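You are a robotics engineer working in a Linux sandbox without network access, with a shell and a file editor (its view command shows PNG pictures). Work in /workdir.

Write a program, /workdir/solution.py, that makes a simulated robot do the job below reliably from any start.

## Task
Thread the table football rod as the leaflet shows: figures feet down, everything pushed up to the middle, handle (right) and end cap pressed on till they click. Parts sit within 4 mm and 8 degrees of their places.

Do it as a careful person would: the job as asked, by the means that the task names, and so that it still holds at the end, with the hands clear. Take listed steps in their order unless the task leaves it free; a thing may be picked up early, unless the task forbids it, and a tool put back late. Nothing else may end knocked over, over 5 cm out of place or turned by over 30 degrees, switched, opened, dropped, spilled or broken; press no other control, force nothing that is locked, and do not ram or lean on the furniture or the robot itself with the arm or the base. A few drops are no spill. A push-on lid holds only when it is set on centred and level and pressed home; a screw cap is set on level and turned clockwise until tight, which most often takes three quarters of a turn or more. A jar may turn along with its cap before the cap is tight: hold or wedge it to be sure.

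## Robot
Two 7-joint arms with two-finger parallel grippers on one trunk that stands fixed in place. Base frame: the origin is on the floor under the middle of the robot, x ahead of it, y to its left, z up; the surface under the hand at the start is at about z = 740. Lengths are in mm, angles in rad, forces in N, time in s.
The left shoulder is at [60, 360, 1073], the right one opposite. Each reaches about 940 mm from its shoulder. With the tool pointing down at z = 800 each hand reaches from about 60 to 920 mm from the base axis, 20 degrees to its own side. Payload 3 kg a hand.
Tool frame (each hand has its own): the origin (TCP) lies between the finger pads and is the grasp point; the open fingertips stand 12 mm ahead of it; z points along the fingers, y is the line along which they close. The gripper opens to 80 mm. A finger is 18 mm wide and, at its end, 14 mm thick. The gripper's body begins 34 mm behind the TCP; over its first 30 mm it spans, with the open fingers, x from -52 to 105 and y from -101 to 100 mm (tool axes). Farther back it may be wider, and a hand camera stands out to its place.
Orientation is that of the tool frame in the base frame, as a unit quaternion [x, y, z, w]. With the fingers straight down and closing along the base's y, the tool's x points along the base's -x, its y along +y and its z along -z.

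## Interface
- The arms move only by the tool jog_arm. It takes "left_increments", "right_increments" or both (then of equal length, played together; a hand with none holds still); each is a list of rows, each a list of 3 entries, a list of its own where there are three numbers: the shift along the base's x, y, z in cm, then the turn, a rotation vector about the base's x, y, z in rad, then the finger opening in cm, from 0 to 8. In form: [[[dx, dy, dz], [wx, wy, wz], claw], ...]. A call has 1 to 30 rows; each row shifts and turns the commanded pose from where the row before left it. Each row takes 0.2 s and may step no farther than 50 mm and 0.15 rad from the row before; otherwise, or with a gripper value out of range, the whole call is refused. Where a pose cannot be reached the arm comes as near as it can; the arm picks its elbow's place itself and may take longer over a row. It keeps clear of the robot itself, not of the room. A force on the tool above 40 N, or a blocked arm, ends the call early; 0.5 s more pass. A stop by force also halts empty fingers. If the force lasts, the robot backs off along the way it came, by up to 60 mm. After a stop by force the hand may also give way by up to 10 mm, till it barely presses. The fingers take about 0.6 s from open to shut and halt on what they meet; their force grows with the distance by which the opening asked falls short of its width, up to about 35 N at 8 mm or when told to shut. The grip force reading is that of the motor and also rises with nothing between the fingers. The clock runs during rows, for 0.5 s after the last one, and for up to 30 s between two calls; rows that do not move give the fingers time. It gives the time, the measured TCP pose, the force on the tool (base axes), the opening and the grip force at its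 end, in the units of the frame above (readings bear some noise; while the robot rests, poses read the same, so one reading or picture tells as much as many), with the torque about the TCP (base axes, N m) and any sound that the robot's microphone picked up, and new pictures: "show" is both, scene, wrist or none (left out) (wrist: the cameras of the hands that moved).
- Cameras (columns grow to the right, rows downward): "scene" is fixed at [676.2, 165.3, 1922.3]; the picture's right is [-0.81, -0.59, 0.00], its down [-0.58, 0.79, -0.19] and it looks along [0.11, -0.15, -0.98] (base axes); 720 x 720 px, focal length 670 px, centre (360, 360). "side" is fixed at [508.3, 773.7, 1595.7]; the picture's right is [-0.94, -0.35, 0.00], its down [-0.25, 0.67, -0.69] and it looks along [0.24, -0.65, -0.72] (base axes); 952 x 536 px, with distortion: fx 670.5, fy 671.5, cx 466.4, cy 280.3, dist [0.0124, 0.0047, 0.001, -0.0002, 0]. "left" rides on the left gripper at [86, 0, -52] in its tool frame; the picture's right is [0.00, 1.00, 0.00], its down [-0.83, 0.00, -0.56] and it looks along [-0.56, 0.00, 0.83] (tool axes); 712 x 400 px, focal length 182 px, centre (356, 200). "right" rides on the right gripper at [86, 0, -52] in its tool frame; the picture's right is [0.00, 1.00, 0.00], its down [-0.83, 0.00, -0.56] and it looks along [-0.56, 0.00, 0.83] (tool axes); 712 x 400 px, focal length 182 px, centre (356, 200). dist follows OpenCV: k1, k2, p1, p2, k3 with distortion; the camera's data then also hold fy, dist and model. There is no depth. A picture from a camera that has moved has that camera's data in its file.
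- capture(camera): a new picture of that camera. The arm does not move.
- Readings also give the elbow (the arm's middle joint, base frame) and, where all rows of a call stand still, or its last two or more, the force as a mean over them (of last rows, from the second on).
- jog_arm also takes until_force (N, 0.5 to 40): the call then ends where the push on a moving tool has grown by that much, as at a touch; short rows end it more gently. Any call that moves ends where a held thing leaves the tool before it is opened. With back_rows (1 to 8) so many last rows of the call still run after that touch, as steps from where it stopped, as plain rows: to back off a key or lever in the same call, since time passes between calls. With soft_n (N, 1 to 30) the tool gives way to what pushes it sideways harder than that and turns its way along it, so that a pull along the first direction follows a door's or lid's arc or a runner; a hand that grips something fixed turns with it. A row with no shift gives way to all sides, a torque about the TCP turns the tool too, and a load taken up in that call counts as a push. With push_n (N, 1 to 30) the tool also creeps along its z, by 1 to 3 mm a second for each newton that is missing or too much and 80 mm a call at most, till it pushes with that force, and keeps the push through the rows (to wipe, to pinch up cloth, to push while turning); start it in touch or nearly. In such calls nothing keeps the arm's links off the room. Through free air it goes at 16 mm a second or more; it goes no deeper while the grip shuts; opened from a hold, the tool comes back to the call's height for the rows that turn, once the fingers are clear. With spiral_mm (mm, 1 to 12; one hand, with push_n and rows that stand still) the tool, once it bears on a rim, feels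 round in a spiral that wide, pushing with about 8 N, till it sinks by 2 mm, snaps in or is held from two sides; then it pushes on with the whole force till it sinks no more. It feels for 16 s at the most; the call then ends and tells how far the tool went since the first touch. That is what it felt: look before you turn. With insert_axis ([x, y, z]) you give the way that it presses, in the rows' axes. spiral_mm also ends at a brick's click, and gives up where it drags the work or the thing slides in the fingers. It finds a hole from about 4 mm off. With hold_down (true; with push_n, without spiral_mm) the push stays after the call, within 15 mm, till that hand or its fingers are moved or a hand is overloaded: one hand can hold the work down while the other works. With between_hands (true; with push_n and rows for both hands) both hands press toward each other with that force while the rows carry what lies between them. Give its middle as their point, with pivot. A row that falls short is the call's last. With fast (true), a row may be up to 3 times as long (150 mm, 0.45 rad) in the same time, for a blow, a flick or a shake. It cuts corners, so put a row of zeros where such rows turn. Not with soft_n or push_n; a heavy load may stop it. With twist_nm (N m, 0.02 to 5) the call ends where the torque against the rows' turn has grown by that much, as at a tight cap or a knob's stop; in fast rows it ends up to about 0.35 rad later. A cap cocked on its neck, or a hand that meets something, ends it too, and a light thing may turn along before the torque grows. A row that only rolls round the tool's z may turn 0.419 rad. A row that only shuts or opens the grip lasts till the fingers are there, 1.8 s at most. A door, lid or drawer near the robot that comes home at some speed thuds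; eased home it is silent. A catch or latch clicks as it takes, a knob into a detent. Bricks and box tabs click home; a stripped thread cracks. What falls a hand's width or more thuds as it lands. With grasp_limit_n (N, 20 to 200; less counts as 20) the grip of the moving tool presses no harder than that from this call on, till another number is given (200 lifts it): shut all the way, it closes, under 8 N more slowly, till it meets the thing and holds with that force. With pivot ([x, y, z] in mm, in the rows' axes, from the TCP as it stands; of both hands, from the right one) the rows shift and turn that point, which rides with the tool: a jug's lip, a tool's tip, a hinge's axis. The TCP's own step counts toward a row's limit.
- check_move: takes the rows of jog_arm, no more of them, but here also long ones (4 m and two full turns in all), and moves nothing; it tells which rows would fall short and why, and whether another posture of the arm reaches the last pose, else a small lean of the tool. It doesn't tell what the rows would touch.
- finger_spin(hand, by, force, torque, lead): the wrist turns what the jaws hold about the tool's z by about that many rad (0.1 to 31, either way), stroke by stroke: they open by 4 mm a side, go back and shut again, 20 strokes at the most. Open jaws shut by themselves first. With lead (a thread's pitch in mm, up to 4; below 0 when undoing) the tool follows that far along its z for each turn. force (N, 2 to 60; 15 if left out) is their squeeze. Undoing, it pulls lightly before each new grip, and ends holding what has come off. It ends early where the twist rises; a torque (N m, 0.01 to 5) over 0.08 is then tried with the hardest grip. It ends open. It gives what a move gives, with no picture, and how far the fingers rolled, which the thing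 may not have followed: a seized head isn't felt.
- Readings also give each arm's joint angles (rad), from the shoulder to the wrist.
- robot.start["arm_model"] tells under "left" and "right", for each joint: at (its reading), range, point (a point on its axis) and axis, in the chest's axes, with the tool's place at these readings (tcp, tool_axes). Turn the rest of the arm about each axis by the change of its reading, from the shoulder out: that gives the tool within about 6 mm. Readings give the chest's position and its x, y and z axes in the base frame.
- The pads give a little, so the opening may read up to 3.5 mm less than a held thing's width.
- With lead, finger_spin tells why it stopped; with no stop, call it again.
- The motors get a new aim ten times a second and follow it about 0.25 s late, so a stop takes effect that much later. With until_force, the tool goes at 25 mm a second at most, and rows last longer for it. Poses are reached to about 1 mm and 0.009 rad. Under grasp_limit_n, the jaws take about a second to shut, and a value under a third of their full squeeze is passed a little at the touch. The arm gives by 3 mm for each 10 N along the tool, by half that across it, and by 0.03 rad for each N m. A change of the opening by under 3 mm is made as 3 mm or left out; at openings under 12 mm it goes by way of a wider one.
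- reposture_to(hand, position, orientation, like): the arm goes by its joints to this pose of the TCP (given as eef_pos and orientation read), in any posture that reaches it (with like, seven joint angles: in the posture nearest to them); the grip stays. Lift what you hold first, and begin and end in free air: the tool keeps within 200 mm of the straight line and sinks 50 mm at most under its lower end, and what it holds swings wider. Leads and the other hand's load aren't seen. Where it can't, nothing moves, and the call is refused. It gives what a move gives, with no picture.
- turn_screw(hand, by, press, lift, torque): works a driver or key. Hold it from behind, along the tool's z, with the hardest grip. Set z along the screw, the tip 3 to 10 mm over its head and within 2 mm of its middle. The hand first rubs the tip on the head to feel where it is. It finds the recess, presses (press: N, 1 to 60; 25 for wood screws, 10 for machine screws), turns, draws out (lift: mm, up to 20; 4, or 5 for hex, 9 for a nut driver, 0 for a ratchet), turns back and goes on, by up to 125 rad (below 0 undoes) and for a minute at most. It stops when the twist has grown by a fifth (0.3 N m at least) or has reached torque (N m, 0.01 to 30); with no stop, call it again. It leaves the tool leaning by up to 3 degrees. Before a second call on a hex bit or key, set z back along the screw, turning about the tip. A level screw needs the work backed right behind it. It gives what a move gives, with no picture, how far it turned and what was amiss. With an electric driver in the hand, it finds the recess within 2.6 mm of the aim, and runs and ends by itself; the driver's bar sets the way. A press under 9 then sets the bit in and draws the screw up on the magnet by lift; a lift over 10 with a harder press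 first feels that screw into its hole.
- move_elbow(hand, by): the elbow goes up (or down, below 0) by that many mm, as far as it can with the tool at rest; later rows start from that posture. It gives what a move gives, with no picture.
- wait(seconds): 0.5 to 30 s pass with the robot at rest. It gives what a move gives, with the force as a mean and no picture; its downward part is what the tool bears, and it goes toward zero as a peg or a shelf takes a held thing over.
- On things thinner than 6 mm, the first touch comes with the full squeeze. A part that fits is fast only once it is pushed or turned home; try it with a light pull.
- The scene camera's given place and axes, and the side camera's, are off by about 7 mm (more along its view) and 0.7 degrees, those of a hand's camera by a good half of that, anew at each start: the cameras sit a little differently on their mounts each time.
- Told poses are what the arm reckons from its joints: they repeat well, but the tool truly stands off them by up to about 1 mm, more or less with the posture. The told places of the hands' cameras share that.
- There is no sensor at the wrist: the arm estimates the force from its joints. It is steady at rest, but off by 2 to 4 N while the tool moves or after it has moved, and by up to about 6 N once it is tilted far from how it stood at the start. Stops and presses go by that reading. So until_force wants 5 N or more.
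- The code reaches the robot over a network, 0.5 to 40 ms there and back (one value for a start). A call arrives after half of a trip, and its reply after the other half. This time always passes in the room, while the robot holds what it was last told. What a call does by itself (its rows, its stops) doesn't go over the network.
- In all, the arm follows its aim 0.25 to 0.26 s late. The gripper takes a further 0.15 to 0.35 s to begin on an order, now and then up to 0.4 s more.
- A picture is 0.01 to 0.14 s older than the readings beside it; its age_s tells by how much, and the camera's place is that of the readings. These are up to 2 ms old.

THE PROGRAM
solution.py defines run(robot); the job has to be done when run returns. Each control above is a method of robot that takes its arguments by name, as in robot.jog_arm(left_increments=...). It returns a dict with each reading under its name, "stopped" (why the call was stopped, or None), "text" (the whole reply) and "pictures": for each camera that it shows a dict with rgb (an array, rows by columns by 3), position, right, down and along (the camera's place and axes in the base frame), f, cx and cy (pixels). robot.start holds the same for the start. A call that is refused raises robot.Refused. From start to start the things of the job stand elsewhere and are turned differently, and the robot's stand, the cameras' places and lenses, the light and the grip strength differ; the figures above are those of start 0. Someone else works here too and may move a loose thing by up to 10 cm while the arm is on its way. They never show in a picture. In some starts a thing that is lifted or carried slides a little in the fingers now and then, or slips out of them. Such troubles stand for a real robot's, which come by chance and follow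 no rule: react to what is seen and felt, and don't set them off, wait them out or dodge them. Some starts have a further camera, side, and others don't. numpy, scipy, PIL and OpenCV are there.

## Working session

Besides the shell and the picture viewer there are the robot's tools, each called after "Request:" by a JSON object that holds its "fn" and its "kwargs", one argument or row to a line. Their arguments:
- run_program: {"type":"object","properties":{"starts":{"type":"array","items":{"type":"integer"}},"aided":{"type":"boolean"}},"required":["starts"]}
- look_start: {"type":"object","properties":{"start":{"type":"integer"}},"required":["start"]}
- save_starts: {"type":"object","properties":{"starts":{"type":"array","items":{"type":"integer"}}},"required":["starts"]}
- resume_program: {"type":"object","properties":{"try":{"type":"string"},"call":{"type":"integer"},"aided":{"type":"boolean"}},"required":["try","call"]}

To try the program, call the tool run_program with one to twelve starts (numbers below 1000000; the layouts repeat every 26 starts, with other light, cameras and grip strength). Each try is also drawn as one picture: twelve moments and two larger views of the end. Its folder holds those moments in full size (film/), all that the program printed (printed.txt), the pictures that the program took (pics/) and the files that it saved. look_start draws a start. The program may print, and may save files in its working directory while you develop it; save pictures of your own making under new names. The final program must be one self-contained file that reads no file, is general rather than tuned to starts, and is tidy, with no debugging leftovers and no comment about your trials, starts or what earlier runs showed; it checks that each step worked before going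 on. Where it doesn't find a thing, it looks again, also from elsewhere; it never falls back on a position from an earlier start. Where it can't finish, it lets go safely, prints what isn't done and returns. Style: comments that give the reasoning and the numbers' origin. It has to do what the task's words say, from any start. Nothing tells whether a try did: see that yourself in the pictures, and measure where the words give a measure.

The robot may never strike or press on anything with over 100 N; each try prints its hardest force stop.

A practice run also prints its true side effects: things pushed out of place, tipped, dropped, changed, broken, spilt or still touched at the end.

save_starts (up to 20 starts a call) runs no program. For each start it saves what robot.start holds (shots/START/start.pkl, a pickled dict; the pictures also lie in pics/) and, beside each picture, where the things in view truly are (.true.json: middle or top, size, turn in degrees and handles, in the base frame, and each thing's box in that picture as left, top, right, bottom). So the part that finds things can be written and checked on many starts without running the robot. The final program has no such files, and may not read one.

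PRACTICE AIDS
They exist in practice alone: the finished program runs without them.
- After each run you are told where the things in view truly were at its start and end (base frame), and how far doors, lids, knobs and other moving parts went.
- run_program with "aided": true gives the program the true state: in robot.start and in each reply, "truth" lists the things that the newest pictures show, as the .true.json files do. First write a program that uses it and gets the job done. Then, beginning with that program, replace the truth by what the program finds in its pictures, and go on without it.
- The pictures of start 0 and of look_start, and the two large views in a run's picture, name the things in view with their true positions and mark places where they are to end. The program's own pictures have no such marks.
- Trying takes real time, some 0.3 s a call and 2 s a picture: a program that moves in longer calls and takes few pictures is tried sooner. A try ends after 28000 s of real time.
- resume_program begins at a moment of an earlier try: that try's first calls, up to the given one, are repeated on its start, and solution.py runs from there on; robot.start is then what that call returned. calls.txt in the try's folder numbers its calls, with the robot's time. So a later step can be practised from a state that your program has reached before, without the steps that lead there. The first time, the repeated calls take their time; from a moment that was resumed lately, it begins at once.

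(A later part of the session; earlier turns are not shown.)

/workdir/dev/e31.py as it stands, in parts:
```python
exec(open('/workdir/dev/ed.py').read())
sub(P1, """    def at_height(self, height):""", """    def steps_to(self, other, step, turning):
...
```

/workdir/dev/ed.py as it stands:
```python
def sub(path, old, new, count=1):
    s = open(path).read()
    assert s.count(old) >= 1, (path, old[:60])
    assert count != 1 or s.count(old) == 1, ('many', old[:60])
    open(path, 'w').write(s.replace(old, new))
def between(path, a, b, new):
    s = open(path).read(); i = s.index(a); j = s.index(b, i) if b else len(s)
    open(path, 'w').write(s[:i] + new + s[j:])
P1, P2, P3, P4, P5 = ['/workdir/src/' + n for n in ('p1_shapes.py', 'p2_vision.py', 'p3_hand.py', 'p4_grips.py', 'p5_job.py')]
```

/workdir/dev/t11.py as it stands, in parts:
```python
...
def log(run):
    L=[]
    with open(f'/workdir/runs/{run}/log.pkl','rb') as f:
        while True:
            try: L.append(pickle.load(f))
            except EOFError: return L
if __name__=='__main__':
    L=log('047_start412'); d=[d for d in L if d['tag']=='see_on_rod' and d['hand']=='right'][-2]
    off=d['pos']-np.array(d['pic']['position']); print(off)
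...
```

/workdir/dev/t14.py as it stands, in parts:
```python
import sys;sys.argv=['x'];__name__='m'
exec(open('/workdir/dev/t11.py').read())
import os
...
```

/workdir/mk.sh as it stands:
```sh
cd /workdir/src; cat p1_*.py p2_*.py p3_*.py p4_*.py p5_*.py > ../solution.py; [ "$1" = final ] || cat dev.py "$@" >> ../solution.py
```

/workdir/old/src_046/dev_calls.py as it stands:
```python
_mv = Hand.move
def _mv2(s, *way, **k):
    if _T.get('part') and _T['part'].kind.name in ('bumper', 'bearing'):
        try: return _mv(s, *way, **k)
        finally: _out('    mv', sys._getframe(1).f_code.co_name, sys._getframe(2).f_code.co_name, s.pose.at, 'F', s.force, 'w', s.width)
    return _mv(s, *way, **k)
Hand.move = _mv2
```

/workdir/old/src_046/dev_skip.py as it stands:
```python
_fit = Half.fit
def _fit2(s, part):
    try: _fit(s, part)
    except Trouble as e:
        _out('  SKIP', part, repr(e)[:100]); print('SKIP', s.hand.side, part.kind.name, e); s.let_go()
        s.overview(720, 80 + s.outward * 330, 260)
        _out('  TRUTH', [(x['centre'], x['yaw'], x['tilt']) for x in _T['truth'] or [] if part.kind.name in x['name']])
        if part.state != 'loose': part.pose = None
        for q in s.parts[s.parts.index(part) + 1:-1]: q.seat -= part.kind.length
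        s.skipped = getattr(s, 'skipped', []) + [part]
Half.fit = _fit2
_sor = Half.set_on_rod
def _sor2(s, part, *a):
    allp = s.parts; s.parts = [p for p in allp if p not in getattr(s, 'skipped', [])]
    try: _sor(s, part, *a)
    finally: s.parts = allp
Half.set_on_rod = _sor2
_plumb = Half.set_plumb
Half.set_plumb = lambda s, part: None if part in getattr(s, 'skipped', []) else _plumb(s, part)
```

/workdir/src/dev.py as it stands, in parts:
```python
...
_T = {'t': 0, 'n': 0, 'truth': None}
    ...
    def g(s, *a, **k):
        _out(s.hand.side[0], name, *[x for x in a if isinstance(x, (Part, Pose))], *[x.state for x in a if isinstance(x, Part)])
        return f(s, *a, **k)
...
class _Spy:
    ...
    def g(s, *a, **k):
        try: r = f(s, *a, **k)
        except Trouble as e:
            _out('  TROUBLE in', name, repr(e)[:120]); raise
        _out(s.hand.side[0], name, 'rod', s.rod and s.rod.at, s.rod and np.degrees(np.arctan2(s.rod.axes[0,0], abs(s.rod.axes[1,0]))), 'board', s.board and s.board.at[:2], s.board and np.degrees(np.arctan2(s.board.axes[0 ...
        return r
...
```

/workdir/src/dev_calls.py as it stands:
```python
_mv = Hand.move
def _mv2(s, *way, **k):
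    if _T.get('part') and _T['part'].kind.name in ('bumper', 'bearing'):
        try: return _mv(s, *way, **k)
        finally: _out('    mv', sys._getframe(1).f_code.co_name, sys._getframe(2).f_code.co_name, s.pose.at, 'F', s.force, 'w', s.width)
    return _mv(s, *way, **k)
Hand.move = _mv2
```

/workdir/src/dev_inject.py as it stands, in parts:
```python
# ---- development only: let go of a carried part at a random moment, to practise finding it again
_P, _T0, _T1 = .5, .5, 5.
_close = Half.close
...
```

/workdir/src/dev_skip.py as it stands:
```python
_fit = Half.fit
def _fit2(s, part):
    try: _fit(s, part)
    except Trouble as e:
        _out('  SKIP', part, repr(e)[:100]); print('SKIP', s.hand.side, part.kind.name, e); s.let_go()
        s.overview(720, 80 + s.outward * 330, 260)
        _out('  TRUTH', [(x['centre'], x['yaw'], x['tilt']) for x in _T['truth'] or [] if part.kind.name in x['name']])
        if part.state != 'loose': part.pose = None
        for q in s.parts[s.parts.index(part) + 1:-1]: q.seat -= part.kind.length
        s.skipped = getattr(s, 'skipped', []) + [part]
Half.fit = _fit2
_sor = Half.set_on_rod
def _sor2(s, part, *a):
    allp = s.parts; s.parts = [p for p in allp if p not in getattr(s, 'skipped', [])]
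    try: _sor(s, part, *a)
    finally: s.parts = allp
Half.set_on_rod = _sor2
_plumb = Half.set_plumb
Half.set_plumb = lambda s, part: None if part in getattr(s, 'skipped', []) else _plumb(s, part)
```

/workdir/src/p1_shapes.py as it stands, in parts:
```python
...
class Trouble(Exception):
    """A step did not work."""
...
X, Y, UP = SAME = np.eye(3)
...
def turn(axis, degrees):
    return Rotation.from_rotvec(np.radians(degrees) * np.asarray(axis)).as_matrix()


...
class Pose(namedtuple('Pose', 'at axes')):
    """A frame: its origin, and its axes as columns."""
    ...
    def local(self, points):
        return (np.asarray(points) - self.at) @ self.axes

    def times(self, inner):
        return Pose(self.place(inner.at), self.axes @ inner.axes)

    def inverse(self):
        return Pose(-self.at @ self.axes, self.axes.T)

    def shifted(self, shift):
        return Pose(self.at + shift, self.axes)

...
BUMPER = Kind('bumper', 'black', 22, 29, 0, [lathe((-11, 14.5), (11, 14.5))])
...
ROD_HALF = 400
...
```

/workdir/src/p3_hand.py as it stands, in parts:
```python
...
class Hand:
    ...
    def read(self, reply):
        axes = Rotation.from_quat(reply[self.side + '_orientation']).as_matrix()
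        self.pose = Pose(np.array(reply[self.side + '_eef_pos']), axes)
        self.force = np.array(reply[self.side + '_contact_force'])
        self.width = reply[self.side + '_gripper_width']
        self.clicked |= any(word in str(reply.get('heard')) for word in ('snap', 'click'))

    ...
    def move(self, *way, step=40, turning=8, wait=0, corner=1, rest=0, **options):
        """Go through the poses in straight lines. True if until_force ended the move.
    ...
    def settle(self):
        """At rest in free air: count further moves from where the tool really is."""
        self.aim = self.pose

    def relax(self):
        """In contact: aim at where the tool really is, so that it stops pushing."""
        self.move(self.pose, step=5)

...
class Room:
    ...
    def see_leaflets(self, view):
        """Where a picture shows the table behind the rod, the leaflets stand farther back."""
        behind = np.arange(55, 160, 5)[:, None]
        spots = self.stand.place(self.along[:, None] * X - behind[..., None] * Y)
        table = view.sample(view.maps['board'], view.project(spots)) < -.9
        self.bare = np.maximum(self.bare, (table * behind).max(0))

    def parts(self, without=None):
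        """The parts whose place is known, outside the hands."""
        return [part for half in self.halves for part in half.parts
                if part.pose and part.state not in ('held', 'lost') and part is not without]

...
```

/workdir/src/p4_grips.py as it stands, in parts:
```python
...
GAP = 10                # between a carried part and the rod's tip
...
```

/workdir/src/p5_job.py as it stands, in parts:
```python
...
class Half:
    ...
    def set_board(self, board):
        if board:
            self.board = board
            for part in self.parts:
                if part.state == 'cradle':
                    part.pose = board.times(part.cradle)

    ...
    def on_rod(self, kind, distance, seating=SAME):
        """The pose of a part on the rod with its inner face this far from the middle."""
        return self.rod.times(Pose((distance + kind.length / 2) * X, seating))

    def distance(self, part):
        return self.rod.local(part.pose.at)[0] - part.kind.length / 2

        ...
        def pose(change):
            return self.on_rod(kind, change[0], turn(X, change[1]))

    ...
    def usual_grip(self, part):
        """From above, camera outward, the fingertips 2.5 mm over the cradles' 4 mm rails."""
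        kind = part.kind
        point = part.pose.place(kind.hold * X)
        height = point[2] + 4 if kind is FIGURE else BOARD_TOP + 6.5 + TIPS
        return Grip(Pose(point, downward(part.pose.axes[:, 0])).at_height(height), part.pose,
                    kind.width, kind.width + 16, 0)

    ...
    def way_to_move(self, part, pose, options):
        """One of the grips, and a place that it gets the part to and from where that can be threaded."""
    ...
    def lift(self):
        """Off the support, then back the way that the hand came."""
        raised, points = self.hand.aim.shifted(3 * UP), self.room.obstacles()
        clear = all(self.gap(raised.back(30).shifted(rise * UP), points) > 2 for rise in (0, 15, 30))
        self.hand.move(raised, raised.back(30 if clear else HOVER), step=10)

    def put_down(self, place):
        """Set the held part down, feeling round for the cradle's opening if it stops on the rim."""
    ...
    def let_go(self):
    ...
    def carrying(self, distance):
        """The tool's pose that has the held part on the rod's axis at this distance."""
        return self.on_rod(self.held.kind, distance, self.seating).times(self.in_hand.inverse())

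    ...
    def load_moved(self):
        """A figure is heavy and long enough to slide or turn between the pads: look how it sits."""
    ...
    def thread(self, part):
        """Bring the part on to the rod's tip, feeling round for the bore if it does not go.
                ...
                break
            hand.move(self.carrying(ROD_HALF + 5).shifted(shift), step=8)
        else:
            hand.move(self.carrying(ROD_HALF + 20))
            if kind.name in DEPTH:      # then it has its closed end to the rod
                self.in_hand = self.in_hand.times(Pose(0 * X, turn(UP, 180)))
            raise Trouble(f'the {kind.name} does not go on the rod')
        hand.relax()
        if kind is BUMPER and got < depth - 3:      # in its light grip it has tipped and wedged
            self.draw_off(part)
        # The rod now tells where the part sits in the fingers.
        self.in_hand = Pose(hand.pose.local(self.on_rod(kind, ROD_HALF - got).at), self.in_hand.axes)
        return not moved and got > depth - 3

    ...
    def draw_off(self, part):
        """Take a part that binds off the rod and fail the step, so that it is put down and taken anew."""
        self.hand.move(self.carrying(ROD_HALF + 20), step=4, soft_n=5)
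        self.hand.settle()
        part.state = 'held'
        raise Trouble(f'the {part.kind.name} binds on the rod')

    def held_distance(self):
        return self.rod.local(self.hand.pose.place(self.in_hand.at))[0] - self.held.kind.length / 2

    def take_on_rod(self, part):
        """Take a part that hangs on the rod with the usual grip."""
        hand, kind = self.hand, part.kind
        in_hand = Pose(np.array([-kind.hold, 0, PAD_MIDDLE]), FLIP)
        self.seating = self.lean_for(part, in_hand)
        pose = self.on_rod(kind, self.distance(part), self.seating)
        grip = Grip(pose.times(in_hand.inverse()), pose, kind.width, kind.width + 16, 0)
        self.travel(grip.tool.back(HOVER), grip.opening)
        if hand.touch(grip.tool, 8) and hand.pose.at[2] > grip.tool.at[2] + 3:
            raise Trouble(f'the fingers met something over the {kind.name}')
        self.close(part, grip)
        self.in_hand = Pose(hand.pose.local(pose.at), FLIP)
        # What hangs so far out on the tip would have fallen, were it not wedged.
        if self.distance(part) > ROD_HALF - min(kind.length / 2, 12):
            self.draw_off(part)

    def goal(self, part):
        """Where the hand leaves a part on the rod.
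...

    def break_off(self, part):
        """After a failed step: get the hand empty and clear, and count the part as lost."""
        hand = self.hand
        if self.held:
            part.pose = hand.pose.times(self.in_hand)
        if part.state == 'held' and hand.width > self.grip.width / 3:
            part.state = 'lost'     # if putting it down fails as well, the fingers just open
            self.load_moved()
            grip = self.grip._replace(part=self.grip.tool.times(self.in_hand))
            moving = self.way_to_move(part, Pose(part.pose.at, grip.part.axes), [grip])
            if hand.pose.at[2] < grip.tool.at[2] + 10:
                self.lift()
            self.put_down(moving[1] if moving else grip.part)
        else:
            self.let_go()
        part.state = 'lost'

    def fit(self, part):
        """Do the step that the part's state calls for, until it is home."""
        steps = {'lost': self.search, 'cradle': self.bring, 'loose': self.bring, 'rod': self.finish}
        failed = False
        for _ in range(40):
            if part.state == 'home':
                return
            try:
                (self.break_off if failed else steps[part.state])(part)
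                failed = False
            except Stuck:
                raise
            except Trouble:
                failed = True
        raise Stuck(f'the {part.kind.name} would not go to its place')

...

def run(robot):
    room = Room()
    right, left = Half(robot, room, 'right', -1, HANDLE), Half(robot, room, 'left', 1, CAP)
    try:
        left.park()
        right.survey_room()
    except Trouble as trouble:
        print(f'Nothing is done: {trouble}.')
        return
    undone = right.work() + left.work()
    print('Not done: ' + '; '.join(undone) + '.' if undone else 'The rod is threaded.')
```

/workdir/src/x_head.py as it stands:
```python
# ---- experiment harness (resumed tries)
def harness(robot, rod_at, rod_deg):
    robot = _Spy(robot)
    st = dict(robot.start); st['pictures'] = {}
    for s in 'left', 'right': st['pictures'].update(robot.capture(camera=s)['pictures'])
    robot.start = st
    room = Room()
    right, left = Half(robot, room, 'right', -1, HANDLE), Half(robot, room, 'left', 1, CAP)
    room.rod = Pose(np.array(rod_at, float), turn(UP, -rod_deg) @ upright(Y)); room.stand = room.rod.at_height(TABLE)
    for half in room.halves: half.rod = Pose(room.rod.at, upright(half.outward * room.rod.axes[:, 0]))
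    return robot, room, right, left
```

View /workdir/v/leaf2.png

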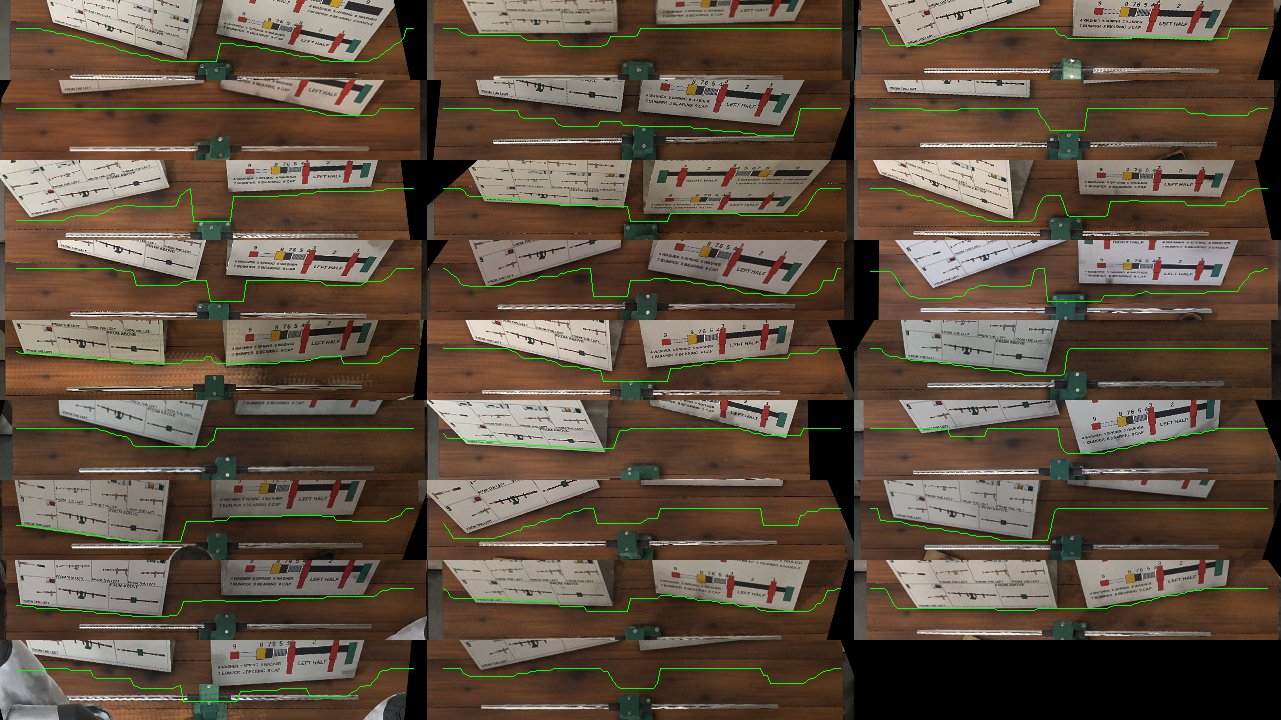

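```bash
cd /workdir; python3 - <<'EOF'
exec(open('dev/ed.py').read())
sub(P3,"self.bare = np.maximum(self.bare, (table * behind).max(0))","self.bare = np.maximum(self.bare, (table * behind).max(0) - 5)      # less the camera's error")
import sys;sys.argv=['x'];__name__='m'
exec(open('/workdir/dev/t11.py').read())
d=[d for d in log('047_start412') if d['hand']=='right'][0]; print(Pose(d['p'],d['R']).local(d['pos']).round(2).tolist())
open('src/x3.py','w').write(f'''
def run(robot):
    robot, room, h, left = harness(robot, [820., 80., 854.5], 0)
    hand = h.hand; hand.mount = np.array({Pose(d['p'],d['R']).local(d['pos']).round(2).tolist()})
    h.set_board(Pose(np.array([643.6, -148.9, 748]), turn(UP, 1) @ h.rod.axes))
    left.set_board(Pose(np.array([722., 352, 748]), turn(UP, 14) @ left.rod.axes))
    room.dish = Pose(np.array([760., -320, 740]), SAME)
    for p in h.parts[:6]: p.state, p.pose = 'home', h.on_rod(p.kind, p.seat)
    part = h.parts[6]; g = h.usual_grip(part); _T['part'] = part
    if hand.width > 20:
        hand.opening = 0
        h.held, h.grip, h.in_hand, part.state = part, g, g.tool.inverse().times(g.part), 'held'
        h.rod = h.rod.shifted(hand.pose.at - h.carrying(ROD_HALF + GAP).at); print(h.rod.at)
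        h.carry = lambda goal: None
        try: print('thread', h.thread(part))
        except Trouble: del h.carry; h.break_off(part)
    else:
        hand.opening = 0
        h.held, h.grip, h.in_hand, part.state, part.on_tip = part, g, g.tool.inverse().times(g.part), 'held', True
        h.break_off(part)
    h.fit(part)
    print(part.state)
''')
EOF
sh mk.sh dev_calls.py x_head.py x3.py; python3 -c "import solution"
```

```text
[91.05, 0.53, -59.65]
```

Request:
{"fn": "resume_program", "kwargs": {
  "try": "046_start412",
  "call": 272
}}

```text
start 412: the program ran to its end; ended at 414 s after 58 calls; force stops 0; side effects: none; picture: runs/051_start412/film.png
truly, at the start (base frame, mm): football figure middle [684.0, 4.0, 800.0], turned -87.0 degrees; spacer tube middle [611.0, -45.0, 759.0], turned -87.0 degrees; football figure middle [688.0, -56.0, 800.0], turned -87.0 degrees; nylon washer middle [691.0, -110.0, 763.0], turned -87.0 degrees; buffer spring middle [618.0, -160.0, 758.0], turned -87.0 degrees; nylon washer middle [694.0, -157.0, 763.0], turned -87.0 degrees; rubber bumper middle [622.0, -228.0, 762.0], turned -87.0 degrees; rod bearing middle [625.0, -290.0, 765.0], turned -87.0 degrees; football figure middle [789.0, 215.0, 800.0], turned -76.0 degrees; spacer tube middle [705.0, 240.0, 759.0], turned -76.0 degrees; football figure middle [775.0, 273.0, 800.0], turned -76.0 degrees; nylon washer middle [761.0, 326.0, 763.0], turned -76.0 degrees; buffer spring middle [676.0, 351.0, 758.0], turned -76.0 degrees; nylon washer middle [749.0, 372.0, 763.0], turned -76.0 degrees; rubber bumper middle [660.0, 417.0, 762.0], turned -76.0 degrees; rod bearing middle [644.0, 477.0, 765.0], turned -76.0 degrees
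truly, at the end (base frame, mm): football figure middle [820.0, 10.0, 834.0], turned -90.0 degrees; spacer tube middle [820.0, -60.0, 854.0], turned -90.0 degrees; football figure middle [820.0, -130.0, 834.0], turned -90.0 degrees; nylon washer middle [820.0, -144.0, 854.0], turned -90.0 degrees; buffer spring middle [820.0, -167.0, 854.0], turned -90.0 degrees; nylon washer middle [820.0, -189.0, 854.0], turned -90.0 degrees; rubber bumper middle [820.0, -204.0, 854.0], turned -90.0 degrees; rod bearing middle [609.0, -289.0, 766.0], turned -89.0 degrees; football figure middle [789.0, 215.0, 800.0], turned -76.0 degrees; spacer tube middle [705.0, 240.0, 759.0], turned -76.0 degrees; football figure middle [775.0, 273.0, 800.0], turned -76.0 degrees; nylon washer middle [761.0, 326.0, 763.0], turned -76.0 degrees; buffer spring middle [676.0, 351.0, 758.0], turned -76.0 degrees; nylon washer middle [749.0, 372.0, 763.0], turned -76.0 degrees; rubber bumper middle [660.0, 417.0, 762.0], turned -76.0 degrees; rod bearing middle [644.0, 477.0, 765.0], turned -76.0 degrees
[820.6  79.5 853.9]
home
```

Request:
{"fn": "resume_program", "kwargs": {
  "try": "046_start412",
  "call": 276
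}}

```text
start 412: the program crashed; ended at 358 s after 8 calls; force stops 1, the hardest at 54 N; side effects: none; picture: runs/052_start412/film.png
truly, at the start (base frame, mm): football figure middle [684.0, 4.0, 800.0], turned -87.0 degrees; spacer tube middle [611.0, -45.0, 759.0], turned -87.0 degrees; football figure middle [688.0, -56.0, 800.0], turned -87.0 degrees; nylon washer middle [691.0, -110.0, 763.0], turned -87.0 degrees; buffer spring middle [618.0, -160.0, 758.0], turned -87.0 degrees; nylon washer middle [694.0, -157.0, 763.0], turned -87.0 degrees; rubber bumper middle [622.0, -228.0, 762.0], turned -87.0 degrees; rod bearing middle [625.0, -290.0, 765.0], turned -87.0 degrees; football figure middle [789.0, 215.0, 800.0], turned -76.0 degrees; spacer tube middle [705.0, 240.0, 759.0], turned -76.0 degrees; football figure middle [775.0, 273.0, 800.0], turned -76.0 degrees; nylon washer middle [761.0, 326.0, 763.0], turned -76.0 degrees; buffer spring middle [676.0, 351.0, 758.0], turned -76.0 degrees; nylon washer middle [749.0, 372.0, 763.0], turned -76.0 degrees; rubber bumper middle [660.0, 417.0, 762.0], turned -76.0 degrees; rod bearing middle [644.0, 477.0, 765.0], turned -76.0 degrees
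truly, at the end (base frame, mm): football figure middle [820.0, 10.0, 834.0], turned -90.0 degrees; spacer tube middle [820.0, -60.0, 854.0], turned -90.0 degrees; football figure middle [820.0, -130.0, 834.0], turned -90.0 degrees; nylon washer middle [820.0, -144.0, 854.0], turned -90.0 degrees; buffer spring middle [820.0, -167.0, 854.0], turned -90.0 degrees; nylon washer middle [820.0, -189.0, 854.0], turned -90.0 degrees; rubber bumper middle [820.0, -323.0, 850.0], turned -90.0 degrees; rod bearing middle [609.0, -289.0, 766.0], turned -89.0 degrees; football figure middle [789.0, 215.0, 800.0], turned -76.0 degrees; spacer tube middle [705.0, 240.0, 759.0], turned -76.0 degrees; football figure middle [775.0, 273.0, 800.0], turned -76.0 degrees; nylon washer middle [761.0, 326.0, 763.0], turned -76.0 degrees; buffer spring middle [676.0, 351.0, 758.0], turned -76.0 degrees; nylon washer middle [749.0, 372.0, 763.0], turned -76.0 degrees; rubber bumper middle [660.0, 417.0, 762.0], turned -76.0 degrees; rod bearing middle [644.0, 477.0, 765.0], turned -76.0 degrees
Traceback (most recent call last):
  File "solution.py", line 1875, in run
    h.break_off(part)
    ~~~~~~~~~~~^^^^^^
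  File "solution.py", line 1791, in g
    return f(s, *a, **k)
  File "solution.py", line 1683, in break_off
    self.put_down(moving[1] if moving else grip.part)
    ~~~~~~~~~~~~~^^^^^^^^^^^^^^^^^^^^^^^^^^^^^^^^^^^^
  File "solution.py", line 1791, in g
    return f(s, *a, **k)
  File "solution.py", line 1467, in put_down
    self.travel(tool.back(40))
    ~~~~~~~~~~~^^^^^^^^^^^^^^^
  File "solution.py", line 1000, in travel
    hand.move(*way or [goal], step=30 if self.held else 40, rest=1)
    ~~~~~~~~~^^^^^^^^^^^^^^^^^^^^^^^^^^^^^^^^^^^^^^^^^^^^^^^^^^^^^^
  File "solution.py", line 1841, in _mv2
    try: return _mv(s, *way, **k)
                ~~~^^^^^^^^^^^^^^
  File "solution.py", line 630, in move
    raise (Jolt if 'passed its limit' in stopped else Trouble)(stopped)
<run_path>.Jolt: stopped in row 3 (right hand): the force on the tool passed its limit at 54 N (the readings are from after the stop); the commanded pose is now the measured one
```

```bash
cd /workdir; for r in $(ls -d runs/05[12]_start412); do echo == $r; grep -v "pic \|survey_board rod\|mv travel\|mv relax" $r/notes.txt | sed 's/ \+/ /g' | cut -c1-120 | head -36; done
```

```text
== runs/051_start412
[3 351] mv touch thread [ 819.8 -320. 859.7] F [ -5. -12.5 1.3] w 28.40
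[5 354] mv draw_off thread [ 820.4 -351. 858.4] F [ 0.2 0.3 -0.3] w 28.40
[5 354] TROUBLE Trouble draw_off the bumper binds on the rod
[5 354] r break_off bumper held
[9 354] r put_down [ 608. -227. 762.5] x[ 2 -100 0] z[ 0 0 100]
[12 360] mv touch put_down [ 608.7 -226.5 772. ] F [-1.2 -0.3 -0.5] w 28.40
[13 361] mv touch put_down [ 608.7 -226.6 771.9] F [ 0.4 1. -0.9] w 28.40
[14 362] mv put_down g [ 611.3 -226.1 774.9] F [-1.9 1. 0.5] w 28.40
[15 363] mv touch put_down [ 611.4 -226.1 773.3] F [-0.9 0.6 -0.2] w 28.40
[16 364] mv touch put_down [ 611.3 -226.2 773.3] F [-1.9 0.2 -0.7] w 28.40
[17 365] mv put_down g [ 605.6 -226.3 776.1] F [1. 0.2 0.1] w 28.40
[18 366] mv touch put_down [ 605.7 -226.5 772.1] F [0.1 0.6 0.7] w 28.40
[19 368] mv touch put_down [ 606. -226.4 771.9] F [ 0.5 0.8 -0.2] w 28.40
[20 369] mv put_down g [ 608. -222.9 774.8] F [-1.2 0.3 0.9] w 28.40
[21 370] mv touch put_down [ 608.3 -223.4 771.7] F [-1. -0.1 0.7] w 28.40
[22 371] mv touch put_down [ 608.2 -223.4 771.6] F [-1. 0.1 0. ] w 28.40
[24 373] mv grip let_go [ 608.2 -222.5 771.4] F [-1.7 -0.5 0.4] w 44.40
[25 374] mv let_go put_down [ 608.5 -223.3 833.4] F [-0.3 0.8 -0.5] w 44.40
[25 374] r search bumper lost
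[40 386] r set_found bumper [ 605.7 -220.9 761.9] x[ -3 100 3] z[ 0 -3 100] lost
[40 386] r bring bumper cradle
[45 392] mv take bring [ 605.7 -222.4 796.4] F [1.1 0.5 0.9] w 44.60
[46 394] mv touch take [ 606. -222.2 766.3] F [ 0.9 0. -0.2] w 44.60
[47 396] mv grip close [ 606. -222.3 766.3] F [ 1.1 -0.2 -0.1] w 26.20
[50 403] mv carry thread [ 820.6 -340.4 856.9] F [-0.5 0.5 -0.2] w 26.00
[51 405] mv touch thread [ 819.8 -311.4 858.7] F [-1.8 0.9 2.2] w 28.40
[52 406] r finish bumper rod
[53 408] mv push_home finish [ 819.4 -215.5 858.8] F [ 0.5 -2. -0.7] w 28.60
[54 409] mv touch push_home [ 819.6 -203.7 858.8] F [-1. -8.3 -1.3] w 28.60
[56 412] mv grip let_go [ 819.6 -204.6 858.7] F [ 0.1 -0.7 -1.4] w 44.60
[57 414] mv let_go finish [ 819.5 -203.7 921.2] F [-1. 0.9 -2. ] w 44.60
== runs/052_start412
[2 0] r break_off bumper held
[6 0] r put_down [ 608. -227. 762.5] x[ 2 -100 0] z[ 0 0 100]
[8 358] !! _mv2 travel stopped in row 3 (right hand): the force on the tool passed its limit None
[8 358] TROUBLE Jolt move stopped in row 3 (right hand): the force on the tool passed its limit at 54 N (the reading
```

```bash
cd /workdir; python3 - <<'EOF'
exec(open('dev/ed.py').read())
between(P5,"    def break_off(self, part):","    def fit(self, part):",'''    def break_off(self, part):
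        """After a failed step: get the hand empty and clear, and count the part as lost."""
        hand, carried = self.hand, self.held and part.state == 'held'
        if self.held:
            hand.relax()
            part.pose = hand.pose.times(self.in_hand)
        part.state = 'lost'     # if putting it down fails as well, the fingers just open
        at_rod = carried and part.on_tip and self.distance(part) < ROD_HALF + 5
        # At the rod, fingers that have lost their part close on the rod. Elsewhere, they may
        # still have a figure by its thin legs.
        if not carried or hand.width < (self.grip.width - 5 if at_rod else self.grip.width / 3):
            self.let_go()
            return
        if at_rod:
            hand.move(self.carrying(ROD_HALF + 20), step=4, soft_n=5)
            hand.settle()
        self.load_moved()
        grip = self.grip._replace(part=self.grip.tool.times(self.in_hand))
        moving = self.way_to_move(part, Pose(part.pose.at, grip.part.axes), [grip])
        if hand.pose.at[2] < grip.tool.at[2] + 10 and not at_rod:
            self.lift()
        self.put_down(moving[1] if moving else grip.part)

''')
between(P5,"        self.draw_off(part)\n\n    def draw_off","    def held_distance","""        raise Trouble(f'the {part.kind.name} binds on the rod')

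""")
sub(P5,"""        if kind is BUMPER and got < depth - 3:      # in its light grip it has tipped and wedged
            self.draw_off(part)
        # The rod now tells where the part sits in the fingers.
""","""        if kind is BUMPER and got < depth - 3:
            raise Trouble('the bumper has tipped in its light grip, and wedges')
        # The rod now tells where the part sits in the fingers.
""")
sub(P5,"""        # What hangs so far out on the tip would have fallen, were it not wedged.
        if self.distance(part) > ROD_HALF - min(kind.length / 2, 12):
            self.draw_off(part)
""","""        if self.distance(part) > ROD_HALF - min(kind.length / 2, 12):
            part.state = 'held'
            raise Trouble(f'the {kind.name} is wedged, or it would have fallen off the tip')
""")
EOF
sh mk.sh dev_calls.py x_head.py x3.py; python3 -c "import solution"; sed -n '/def thread/,/def held_distance/p' src/p5_job.py | tail -62
```

```text
        along, pads = self.rod.axes[:, 0], hand.aim.axes[:, 1]
        upward = UP if abs(pads @ along) > .7 else unit(np.cross(along, pads))
        upward = upward * np.sign(upward[2] + 1e-6)
        for lift, aside in [(z, 0) for z in (0, 3, -3, 6, -6, 9)] + list(grid((0, 4, -4), (3.5, -3.5))):
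            shift = lift * upward + aside * np.cross(along, upward)
            if lift or aside:
                hand.move(self.carrying(ROD_HALF + 5).shifted(shift), step=8)
            hand.touch(self.carrying(ROD_HALF - depth).shifted(shift), force, step=5)
            got = (self.carrying(ROD_HALF).at - hand.pose.at) @ self.rod.axes[:, 0]
            if got > 7:
                break
            hand.move(self.carrying(ROD_HALF + 5).shifted(shift), step=8)
        else:
            hand.move(self.carrying(ROD_HALF + 20))
            if kind.name in DEPTH:      # then it has its closed end to the rod
                self.in_hand = self.in_hand.times(Pose(0 * X, turn(UP, 180)))
            raise Trouble(f'the {kind.name} does not go on the rod')
        hand.relax()
        if kind is BUMPER and got < depth - 3:
            raise Trouble('the bumper has tipped in its light grip, and wedges')
        # The rod now tells where the part sits in the fingers.
        self.in_hand = Pose(hand.pose.local(self.on_rod(kind, ROD_HALF - got).at), self.in_hand.axes)
        return not moved and got > depth - 3

    def bring(self, part):
        """Get a part from the board or the table on to the rod, or else to a better place."""
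        usual = part.state == 'cradle'
        if usual:
            if self.off_rod(part.pose.at) < HAND_ROOM:
                self.draw_board_out()
            grip, place = self.usual_grip(part), None
            self.seating = self.lean_for(part, grip.tool.inverse().times(grip.part))
        else:
            grip, self.seating, place = self.plan(part)
        self.take(part, grip)
        if not usual:
            self.lift()
        if place:
            self.put_down(place)
        elif self.thread(part) and usual:
            self.set_on_rod(part, self.held_distance())
        else:
            self.leave_on_tip(part)

    def leave_on_tip(self, part):
        """This grip would foul the rod farther on: slide the part just far enough to take it anew."""
        hand = self.hand
        # A part that is askew in the fingers binds, till the hand gives way and the rod has turned it.
        for _ in range(3):
            with suppress(Jolt):
                hand.move(self.carrying(self.first_distance(part.kind)), step=2, rest=1, soft_n=5)
            hand.settle()
            distance = self.held_distance()
            self.in_hand = Pose(hand.pose.local(self.on_rod(part.kind, distance).at), self.in_hand.axes)
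            if distance < self.first_distance(part.kind) + 8:
                self.set_on_rod(part, distance)
                self.let_go()
                part.state = 'lost'
                return
        raise Trouble(f'the {part.kind.name} binds on the rod')

    def held_distance(self):
```

Request:
{"fn": "resume_program", "kwargs": {
  "try": "046_start412",
  "call": 276
}}

```text
start 412: the program ran to its end; ended at 453 s after 89 calls; force stops 0; side effects: none; picture: runs/053_start412/film.png
truly, at the start (base frame, mm): football figure middle [684.0, 4.0, 800.0], turned -87.0 degrees; spacer tube middle [611.0, -45.0, 759.0], turned -87.0 degrees; football figure middle [688.0, -56.0, 800.0], turned -87.0 degrees; nylon washer middle [691.0, -110.0, 763.0], turned -87.0 degrees; buffer spring middle [618.0, -160.0, 758.0], turned -87.0 degrees; nylon washer middle [694.0, -157.0, 763.0], turned -87.0 degrees; rubber bumper middle [622.0, -228.0, 762.0], turned -87.0 degrees; rod bearing middle [625.0, -290.0, 765.0], turned -87.0 degrees; football figure middle [789.0, 215.0, 800.0], turned -76.0 degrees; spacer tube middle [705.0, 240.0, 759.0], turned -76.0 degrees; football figure middle [775.0, 273.0, 800.0], turned -76.0 degrees; nylon washer middle [761.0, 326.0, 763.0], turned -76.0 degrees; buffer spring middle [676.0, 351.0, 758.0], turned -76.0 degrees; nylon washer middle [749.0, 372.0, 763.0], turned -76.0 degrees; rubber bumper middle [660.0, 417.0, 762.0], turned -76.0 degrees; rod bearing middle [644.0, 477.0, 765.0], turned -76.0 degrees
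truly, at the end (base frame, mm): football figure middle [820.0, 10.0, 834.0], turned -90.0 degrees; spacer tube middle [820.0, -60.0, 854.0], turned -90.0 degrees; football figure middle [820.0, -130.0, 834.0], turned -90.0 degrees; nylon washer middle [820.0, -144.0, 854.0], turned -90.0 degrees; buffer spring middle [820.0, -167.0, 854.0], turned -90.0 degrees; nylon washer middle [820.0, -189.0, 854.0], turned -90.0 degrees; rubber bumper middle [820.0, -203.0, 854.0], turned -90.0 degrees; rod bearing middle [609.0, -289.0, 766.0], turned -89.0 degrees; football figure middle [789.0, 215.0, 800.0], turned -76.0 degrees; spacer tube middle [705.0, 240.0, 759.0], turned -76.0 degrees; football figure middle [775.0, 273.0, 800.0], turned -76.0 degrees; nylon washer middle [761.0, 326.0, 763.0], turned -76.0 degrees; buffer spring middle [676.0, 351.0, 758.0], turned -76.0 degrees; nylon washer middle [749.0, 372.0, 763.0], turned -76.0 degrees; rubber bumper middle [660.0, 417.0, 762.0], turned -76.0 degrees; rod bearing middle [644.0, 477.0, 765.0], turned -76.0 degrees
home
```

Request:
{"fn": "resume_program", "kwargs": {
  "try": "046_start412",
  "call": 272
}}

```text
start 412: the program crashed; ended at 351 s after 4 calls; force stops 0; side effects: rod right bumper is still touched; picture: runs/054_start412/film.png
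truly, at the start (base frame, mm): football figure middle [684.0, 4.0, 800.0], turned -87.0 degrees; spacer tube middle [611.0, -45.0, 759.0], turned -87.0 degrees; football figure middle [688.0, -56.0, 800.0], turned -87.0 degrees; nylon washer middle [691.0, -110.0, 763.0], turned -87.0 degrees; buffer spring middle [618.0, -160.0, 758.0], turned -87.0 degrees; nylon washer middle [694.0, -157.0, 763.0], turned -87.0 degrees; rubber bumper middle [622.0, -228.0, 762.0], turned -87.0 degrees; rod bearing middle [625.0, -290.0, 765.0], turned -87.0 degrees; football figure middle [789.0, 215.0, 800.0], turned -76.0 degrees; spacer tube middle [705.0, 240.0, 759.0], turned -76.0 degrees; football figure middle [775.0, 273.0, 800.0], turned -76.0 degrees; nylon washer middle [761.0, 326.0, 763.0], turned -76.0 degrees; buffer spring middle [676.0, 351.0, 758.0], turned -76.0 degrees; nylon washer middle [749.0, 372.0, 763.0], turned -76.0 degrees; rubber bumper middle [660.0, 417.0, 762.0], turned -76.0 degrees; rod bearing middle [644.0, 477.0, 765.0], turned -76.0 degrees
truly, at the end (base frame, mm): football figure middle [820.0, 10.0, 834.0], turned -90.0 degrees; spacer tube middle [820.0, -60.0, 854.0], turned -90.0 degrees; football figure middle [820.0, -130.0, 834.0], turned -90.0 degrees; nylon washer middle [820.0, -144.0, 854.0], turned -90.0 degrees; buffer spring middle [820.0, -167.0, 854.0], turned -90.0 degrees; nylon washer middle [820.0, -189.0, 854.0], turned -90.0 degrees; rubber bumper middle [820.0, -309.0, 855.0], turned -91.0 degrees; rod bearing middle [609.0, -289.0, 766.0], turned -89.0 degrees; football figure middle [789.0, 215.0, 800.0], turned -76.0 degrees; spacer tube middle [705.0, 240.0, 759.0], turned -76.0 degrees; football figure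 middle [775.0, 273.0, 800.0], turned -76.0 degrees; nylon washer middle [761.0, 326.0, 763.0], turned -76.0 degrees; buffer spring middle [676.0, 351.0, 758.0], turned -76.0 degrees; nylon washer middle [749.0, 372.0, 763.0], turned -76.0 degrees; rubber bumper middle [660.0, 417.0, 762.0], turned -76.0 degrees; rod bearing middle [644.0, 477.0, 765.0], turned -76.0 degrees
[820.4  79.8 853.3]
thread True
Traceback (most recent call last):
  File "solution.py", line 1875, in run
    h.fit(part)
    ~~~~~^^^^^^
  File "solution.py", line 1832, in _fit1
    _fit0(s, part)
    ~~~~~^^^^^^^^^
  File "solution.py", line 1695, in fit
    (self.break_off if failed else steps[part.state])(part)
                                   ~~~~~^^^^^^^^^^^^
KeyError: 'held'
```

```bash
cd /workdir; for r in $(ls -d runs/05[34]_start412); do echo == $r; grep -v "pic \|survey_board rod\|mv travel\|mv relax\|put_down [g\[]\|touch put_down" $r/notes.txt | sed 's/ \+/ /g' | cut -c1-110 | head -24; done
```

```text
== runs/053_start412
[2 0] r break_off bumper held
[5 360] mv grip let_go [ 819.8 -292.9 857.4] F [-0.6 -0.2 -0.2] w 44.80
[6 361] mv let_go break_off [ 819.6 -293.9 919.8] F [ 0. 1.4 -1. ] w 44.80
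[6 361] r search bumper lost
[7 361] r finish bumper rod
[11 366] mv touch take_on_rod [ 819.6 -323.8 859. ] F [0. 0.9 1.4] w 44.80
[12 368] mv grip close [ 819.9 -323.9 858.8] F [-0.2 0.8 1.2] w 28.60
[13 369] TROUBLE Trouble take_on_rod the bumper is wedged, or it would have fallen off the tip
[13 369] r break_off bumper held
[15 372] mv break_off g [ 819.9 -351.2 858.8] F [-0.4 3. -1.8] w 28.60
[40 397] mv grip let_go [ 609.9 -227. 774.7] F [-1.4 0.7 0.2] w 44.60
[41 398] r search bumper lost
[56 410] r set_found bumper [ 605.3 -218.2 762. ] x[-16 99 0] z[ 0 0 100] lost
[56 410] r bring bumper loose
[63 416] mv take bring [ 605. -218.3 795.6] F [-0.2 -0.2 0.6] w 44.60
[64 418] mv touch take [ 605.8 -218.9 765.5] F [ 0.4 0.4 -0.2] w 44.60
[65 420] mv grip close [ 605.8 -219. 765.4] F [0.2 0.7 0.1] w 26.60
[67 422] mv lift bring [ 606.1 -220.1 797.2] F [-0.1 2. -1.1] w 26.60
[69 428] mv carry thread [ 820.4 -341.4 856.9] F [-1.1 1.1 -0.5] w 26.60
[70 430] mv touch thread [ 819.7 -311.8 857. ] F [-0.2 -0.6 -1.7] w 29.00
[71 431] r leave_on_tip bumper held
[72 433] mv leave_on_tip g [ 820. -300.5 856.8] F [-0.3 -1.2 -1.1] w 29.00
[74 435] mv grip let_go [ 820. -300.7 856.8] F [-0.4 -1.2 -0.9] w 45.00
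[75 436] mv let_go leave_on_tip [ 819.4 -300.8 918.5] F [-0.9 1.1 0. ] w 45.00
== runs/054_start412
[3 351] mv touch thread [ 819.8 -311.5 858.5] F [-0.8 -0.5 1.2] w 28.40
```

```bash
cd /workdir; sed 's/_P, _T0, _T1 = .5, .5, 5./_P, _T0, _T1 = .55, 3.2, 4.8/' src/dev_inject.py > src/dev_inject2.py; sh mk.sh dev_skip.py dev_inject2.py; python3 -c "import solution"
```

```text
(no output)
```

Request:
{"fn": "run_program", "kwargs": {
  "starts": [430,431,432,433],
  "aided": true
}}

```text
start 430: the program ran to its end; ended at 1572 s after 1437 calls; force stops 0; side effects: none; picture: runs/055_start430/film.png
truly, at the start (base frame, mm): football figure middle [700.0, 87.0, 800.0], turned -70.0 degrees; spacer tube middle [644.0, 19.0, 759.0], turned -70.0 degrees; football figure middle [720.0, 31.0, 800.0], turned -70.0 degrees; nylon washer middle [739.0, -21.0, 763.0], turned -70.0 degrees; buffer spring middle [683.0, -89.0, 758.0], turned -70.0 degrees; nylon washer middle [755.0, -65.0, 763.0], turned -70.0 degrees; rubber bumper middle [706.0, -153.0, 762.0], turned -70.0 degrees; rod bearing middle [727.0, -211.0, 765.0], turned -70.0 degrees; football figure middle [763.0, 225.0, 800.0], turned -81.0 degrees; spacer tube middle [681.0, 258.0, 759.0], turned -81.0 degrees; football figure middle [754.0, 284.0, 800.0], turned -81.0 degrees; nylon washer middle [745.0, 339.0, 763.0], turned -81.0 degrees; buffer spring middle [663.0, 371.0, 758.0], turned -81.0 degrees; nylon washer middle [738.0, 385.0, 763.0], turned -81.0 degrees; rubber bumper middle [653.0, 438.0, 762.0], turned -81.0 degrees; rod bearing middle [643.0, 500.0, 765.0], turned -81.0 degrees
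truly, at the end (base frame, mm): football figure middle [820.0, 10.0, 834.0], turned -90.0 degrees; spacer tube middle [820.0, -60.0, 854.0], turned -90.0 degrees; football figure middle [820.0, -130.0, 834.0], turned -90.0 degrees; nylon washer middle [820.0, -144.0, 854.0], turned -90.0 degrees; buffer spring middle [820.0, -168.0, 854.0], turned -90.0 degrees; nylon washer middle [784.0, -389.0, 782.0], turned -94.0 degrees; rubber bumper middle [820.0, -199.0, 854.0], turned 90.0 degrees; rod bearing middle [820.0, -225.0, 854.0], turned 90.0 degrees; football figure middle [819.0, 150.0, 835.0], turned -90.0 degrees; spacer tube middle [820.0, 220.0, 854.0], turned -90.0 degrees; football figure middle [820.0, 290.0, 834.0], turned -90.0 degrees; nylon washer middle [820.0, 304.0, 854.0], turned -90.0 degrees; buffer spring middle [820.0, 327.0, 854.0], turned -90.0 degrees; nylon washer middle [819.0, 469.0, 742.0], turned 86.0 degrees; rubber bumper middle [820.0, 358.0, 855.0], turned -90.0 degrees; rod bearing middle [891.0, 580.0, 755.0], turned -83.0 degrees
SKIP right washer the washer lies where the hand cannot take it
SKIP left washer the washer lies where the hand cannot take it
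SKIP left bearing the bearing is not to be found
Not done: not on the right half: washer; not on the left half: washer, bearing.

start 431: the program ran to its end; ended at 1876 s after 1844 calls; force stops 1, the hardest at 63 N; side effects: rod right washer on the floor; picture: runs/055_start431/film.png
truly, at the start (base frame, mm): football figure middle [712.0, 30.0, 800.0], turned -85.0 degrees; spacer tube middle [640.0, -22.0, 759.0], turned -85.0 degrees; football figure middle [717.0, -30.0, 800.0], turned -85.0 degrees; nylon washer middle [722.0, -85.0, 763.0], turned -85.0 degrees; buffer spring middle [651.0, -136.0, 758.0], turned -85.0 degrees; nylon washer middle [726.0, -131.0, 763.0], turned -85.0 degrees; rubber bumper middle [657.0, -204.0, 762.0], turned -85.0 degrees; rod bearing middle [662.0, -266.0, 765.0], turned -85.0 degrees; football figure middle [797.0, 228.0, 800.0], turned -71.0 degrees; spacer tube middle [711.0, 246.0, 759.0], turned -71.0 degrees; football figure middle [778.0, 285.0, 800.0], turned -71.0 degrees; nylon washer middle [760.0, 337.0, 763.0], turned -71.0 degrees; buffer spring middle [674.0, 355.0, 758.0], turned -71.0 degrees; nylon washer middle [745.0, 381.0, 763.0], turned -71.0 degrees; rubber bumper middle [652.0, 420.0, 762.0], turned -71.0 degrees; rod bearing middle [633.0, 479.0, 765.0], turned -71.0 degrees
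truly, at the end (base frame, mm): football figure middle [820.0, 10.0, 834.0], turned 90.0 degrees; spacer tube middle [1009.0, -312.0, 751.0], turned -90.0 degrees; football figure middle [819.0, -14.0, 835.0], turned -90.0 degrees; nylon washer middle [1015.0, -197.0, 756.0], turned -36.0 degrees; buffer spring middle [820.0, -46.0, 854.0], turned 90.0 degrees; nylon washer middle [1080.0, -371.0, 2.0], turned -34.0 degrees; rubber bumper middle [820.0, -77.0, 854.0], turned -90.0 degrees; rod bearing middle [820.0, -104.0, 854.0], turned -90.0 degrees; football figure middle [820.0, 150.0, 834.0], turned -90.0 degrees; spacer tube middle [820.0, 220.0, 854.0], turned -90.0 degrees; football figure middle [820.0, 290.0, 834.0], turned 90.0 degrees; nylon washer middle [820.0, 304.0, 854.0], turned -90.0 degrees; buffer spring middle [820.0, 327.0, 854.0], turned -90.0 degrees; nylon washer middle [820.0, 350.0, 855.0], turned -89.0 degrees; rubber bumper middle [861.0, 493.0, 755.0], turned -89.0 degrees; rod bearing middle [822.0, 384.0, 758.0], turned 92.0 degrees
SKIP right tube the tube is not to be found
SKIP right washer the washer is not to be found
SKIP right washer the washer lies where the hand cannot take it
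SKIP left bumper the bumper is not to be found
SKIP left bearing the bearing lies where the hand cannot take it
SKIP left cap the cap lies where the hand cannot take it
Not done: not on the right half: tube, washer, washer; not on the left half: bumper, bearing, cap.

start 432: the program ran to its end; ended at 1810 s after 3784 calls; force stops 1, the hardest at 40 N; side effects: rod right player on the floor; picture: runs/055_start432/film.png
truly, at the start (base frame, mm): football figure middle [717.0, -6.0, 800.0], turned -88.0 degrees; spacer tube middle [643.0, -54.0, 759.0], turned -88.0 degrees; football figure middle [720.0, -66.0, 800.0], turned -88.0 degrees; nylon washer middle [722.0, -121.0, 763.0], turned -88.0 degrees; buffer spring middle [647.0, -169.0, 758.0], turned -88.0 degrees; nylon washer middle [723.0, -168.0, 763.0], turned -88.0 degrees; rubber bumper middle [650.0, -237.0, 762.0], turned -88.0 degrees; rod bearing middle [652.0, -299.0, 765.0], turned -88.0 degrees; football figure middle [726.0, 180.0, 800.0], turned -98.0 degrees; spacer tube middle [657.0, 236.0, 759.0], turned -98.0 degrees; football figure middle [735.0, 239.0, 800.0], turned -98.0 degrees; nylon washer middle [743.0, 294.0, 763.0], turned -98.0 degrees; buffer spring middle [674.0, 349.0, 758.0], turned -98.0 degrees; nylon washer middle [750.0, 340.0, 763.0], turned -98.0 degrees; rubber bumper middle [684.0, 417.0, 762.0], turned -98.0 degrees; rod bearing middle [693.0, 478.0, 765.0], turned -98.0 degrees
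truly, at the end (base frame, mm): football figure middle [534.0, -108.0, 11.0], turned -92.0 degrees; spacer tube middle [820.0, -35.0, 854.0], turned -90.0 degrees; football figure middle [820.0, -105.0, 834.0], turned -90.0 degrees; nylon washer middle [820.0, -120.0, 854.0], turned -90.0 degrees; buffer spring middle [830.0, -276.0, 751.0], turned -36.0 degrees; nylon washer middle [820.0, -125.0, 854.0], turned -90.0 degrees; rubber bumper middle [819.0, -302.0, 751.0], turned 96.0 degrees; rod bearing middle [820.0, -142.0, 854.0], turned 90.0 degrees; football figure middle [820.0, 150.0, 834.0], turned -90.0 degrees; spacer tube middle [820.0, 220.0, 854.0], turned -90.0 degrees; football figure middle [820.0, 290.0, 834.0], turned -90.0 degrees; nylon washer middle [820.0, 305.0, 854.0], turned -90.0 degrees; buffer spring middle [820.0, 327.0, 854.0], turned -90.0 degrees; nylon washer middle [820.0, 350.0, 854.0], turned -90.0 degrees; rubber bumper middle [820.0, 363.0, 854.0], turned -90.0 degrees; rod bearing middle [820.0, 389.0, 854.0], turned 90.0 degrees
SKIP right figure the figure would not go to its place
SKIP right spring the spring lies where the hand cannot take it
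SKIP right bumper the bumper lies where the hand cannot take it
Not done: not on the right half: figure, spring, bumper.

start 433: the program ran to its end; ended at 1767 s after 2636 calls; force stops 0; side effects: rod right player on the floor; rod left player on the floor; picture: runs/055_start433/film.png
truly, at the start (base frame, mm): football figure middle [700.0, 69.0, 800.0], turned -86.0 degrees; spacer tube middle [628.0, 19.0, 759.0], turned -86.0 degrees; football figure middle [705.0, 9.0, 800.0], turned -86.0 degrees; nylon washer middle [709.0, -45.0, 763.0], turned -86.0 degrees; buffer spring middle [636.0, -96.0, 758.0], turned -86.0 degrees; nylon washer middle [712.0, -92.0, 763.0], turned -86.0 degrees; rubber bumper middle [641.0, -164.0, 762.0], turned -86.0 degrees; rod bearing middle [646.0, -226.0, 765.0], turned -86.0 degrees; football figure middle [710.0, 146.0, 800.0], turned -90.0 degrees; spacer tube middle [634.0, 191.0, 759.0], turned -90.0 degrees; football figure middle [710.0, 206.0, 800.0], turned -90.0 degrees; nylon washer middle [710.0, 261.0, 763.0], turned -90.0 degrees; buffer spring middle [634.0, 306.0, 758.0], turned -90.0 degrees; nylon washer middle [710.0, 308.0, 763.0], turned -90.0 degrees; rubber bumper middle [635.0, 374.0, 762.0], turned -90.0 degrees; rod bearing middle [635.0, 436.0, 765.0], turned -90.0 degrees
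truly, at the end (base frame, mm): football figure middle [-59.0, -423.0, 12.0], turned -19.0 degrees; spacer tube middle [820.0, -36.0, 854.0], turned -90.0 degrees; football figure middle [820.0, -106.0, 834.0], turned -90.0 degrees; nylon washer middle [820.0, -120.0, 854.0], turned -90.0 degrees; buffer spring middle [820.0, -143.0, 854.0], turned -90.0 degrees; nylon washer middle [820.0, -165.0, 854.0], turned -90.0 degrees; rubber bumper middle [820.0, -179.0, 854.0], turned -90.0 degrees; rod bearing middle [882.0, -128.0, 758.0], turned -147.0 degrees; football figure middle [104.0, 1069.0, 12.0], turned 134.0 degrees; spacer tube middle [820.0, 196.0, 854.0], turned -90.0 degrees; football figure middle [820.0, 266.0, 834.0], turned 90.0 degrees; nylon washer middle [820.0, 280.0, 854.0], turned -90.0 degrees; buffer spring middle [820.0, 303.0, 854.0], turned -90.0 degrees; nylon washer middle [820.0, 325.0, 854.0], turned -90.0 degrees; rubber bumper middle [973.0, 499.0, 755.0], turned -90.0 degrees; rod bearing middle [820.0, 343.0, 854.0], turned -90.0 degrees
SKIP right figure the figure would not go to its place
SKIP right bearing the bearing is not to be found
SKIP left figure the figure is not to be found
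SKIP left bumper the bumper is not to be found
SKIP left cap the cap lies where the hand cannot take it
Not done: not on the right half: figure, bearing; not on the left half: figure, bumper, cap.
```

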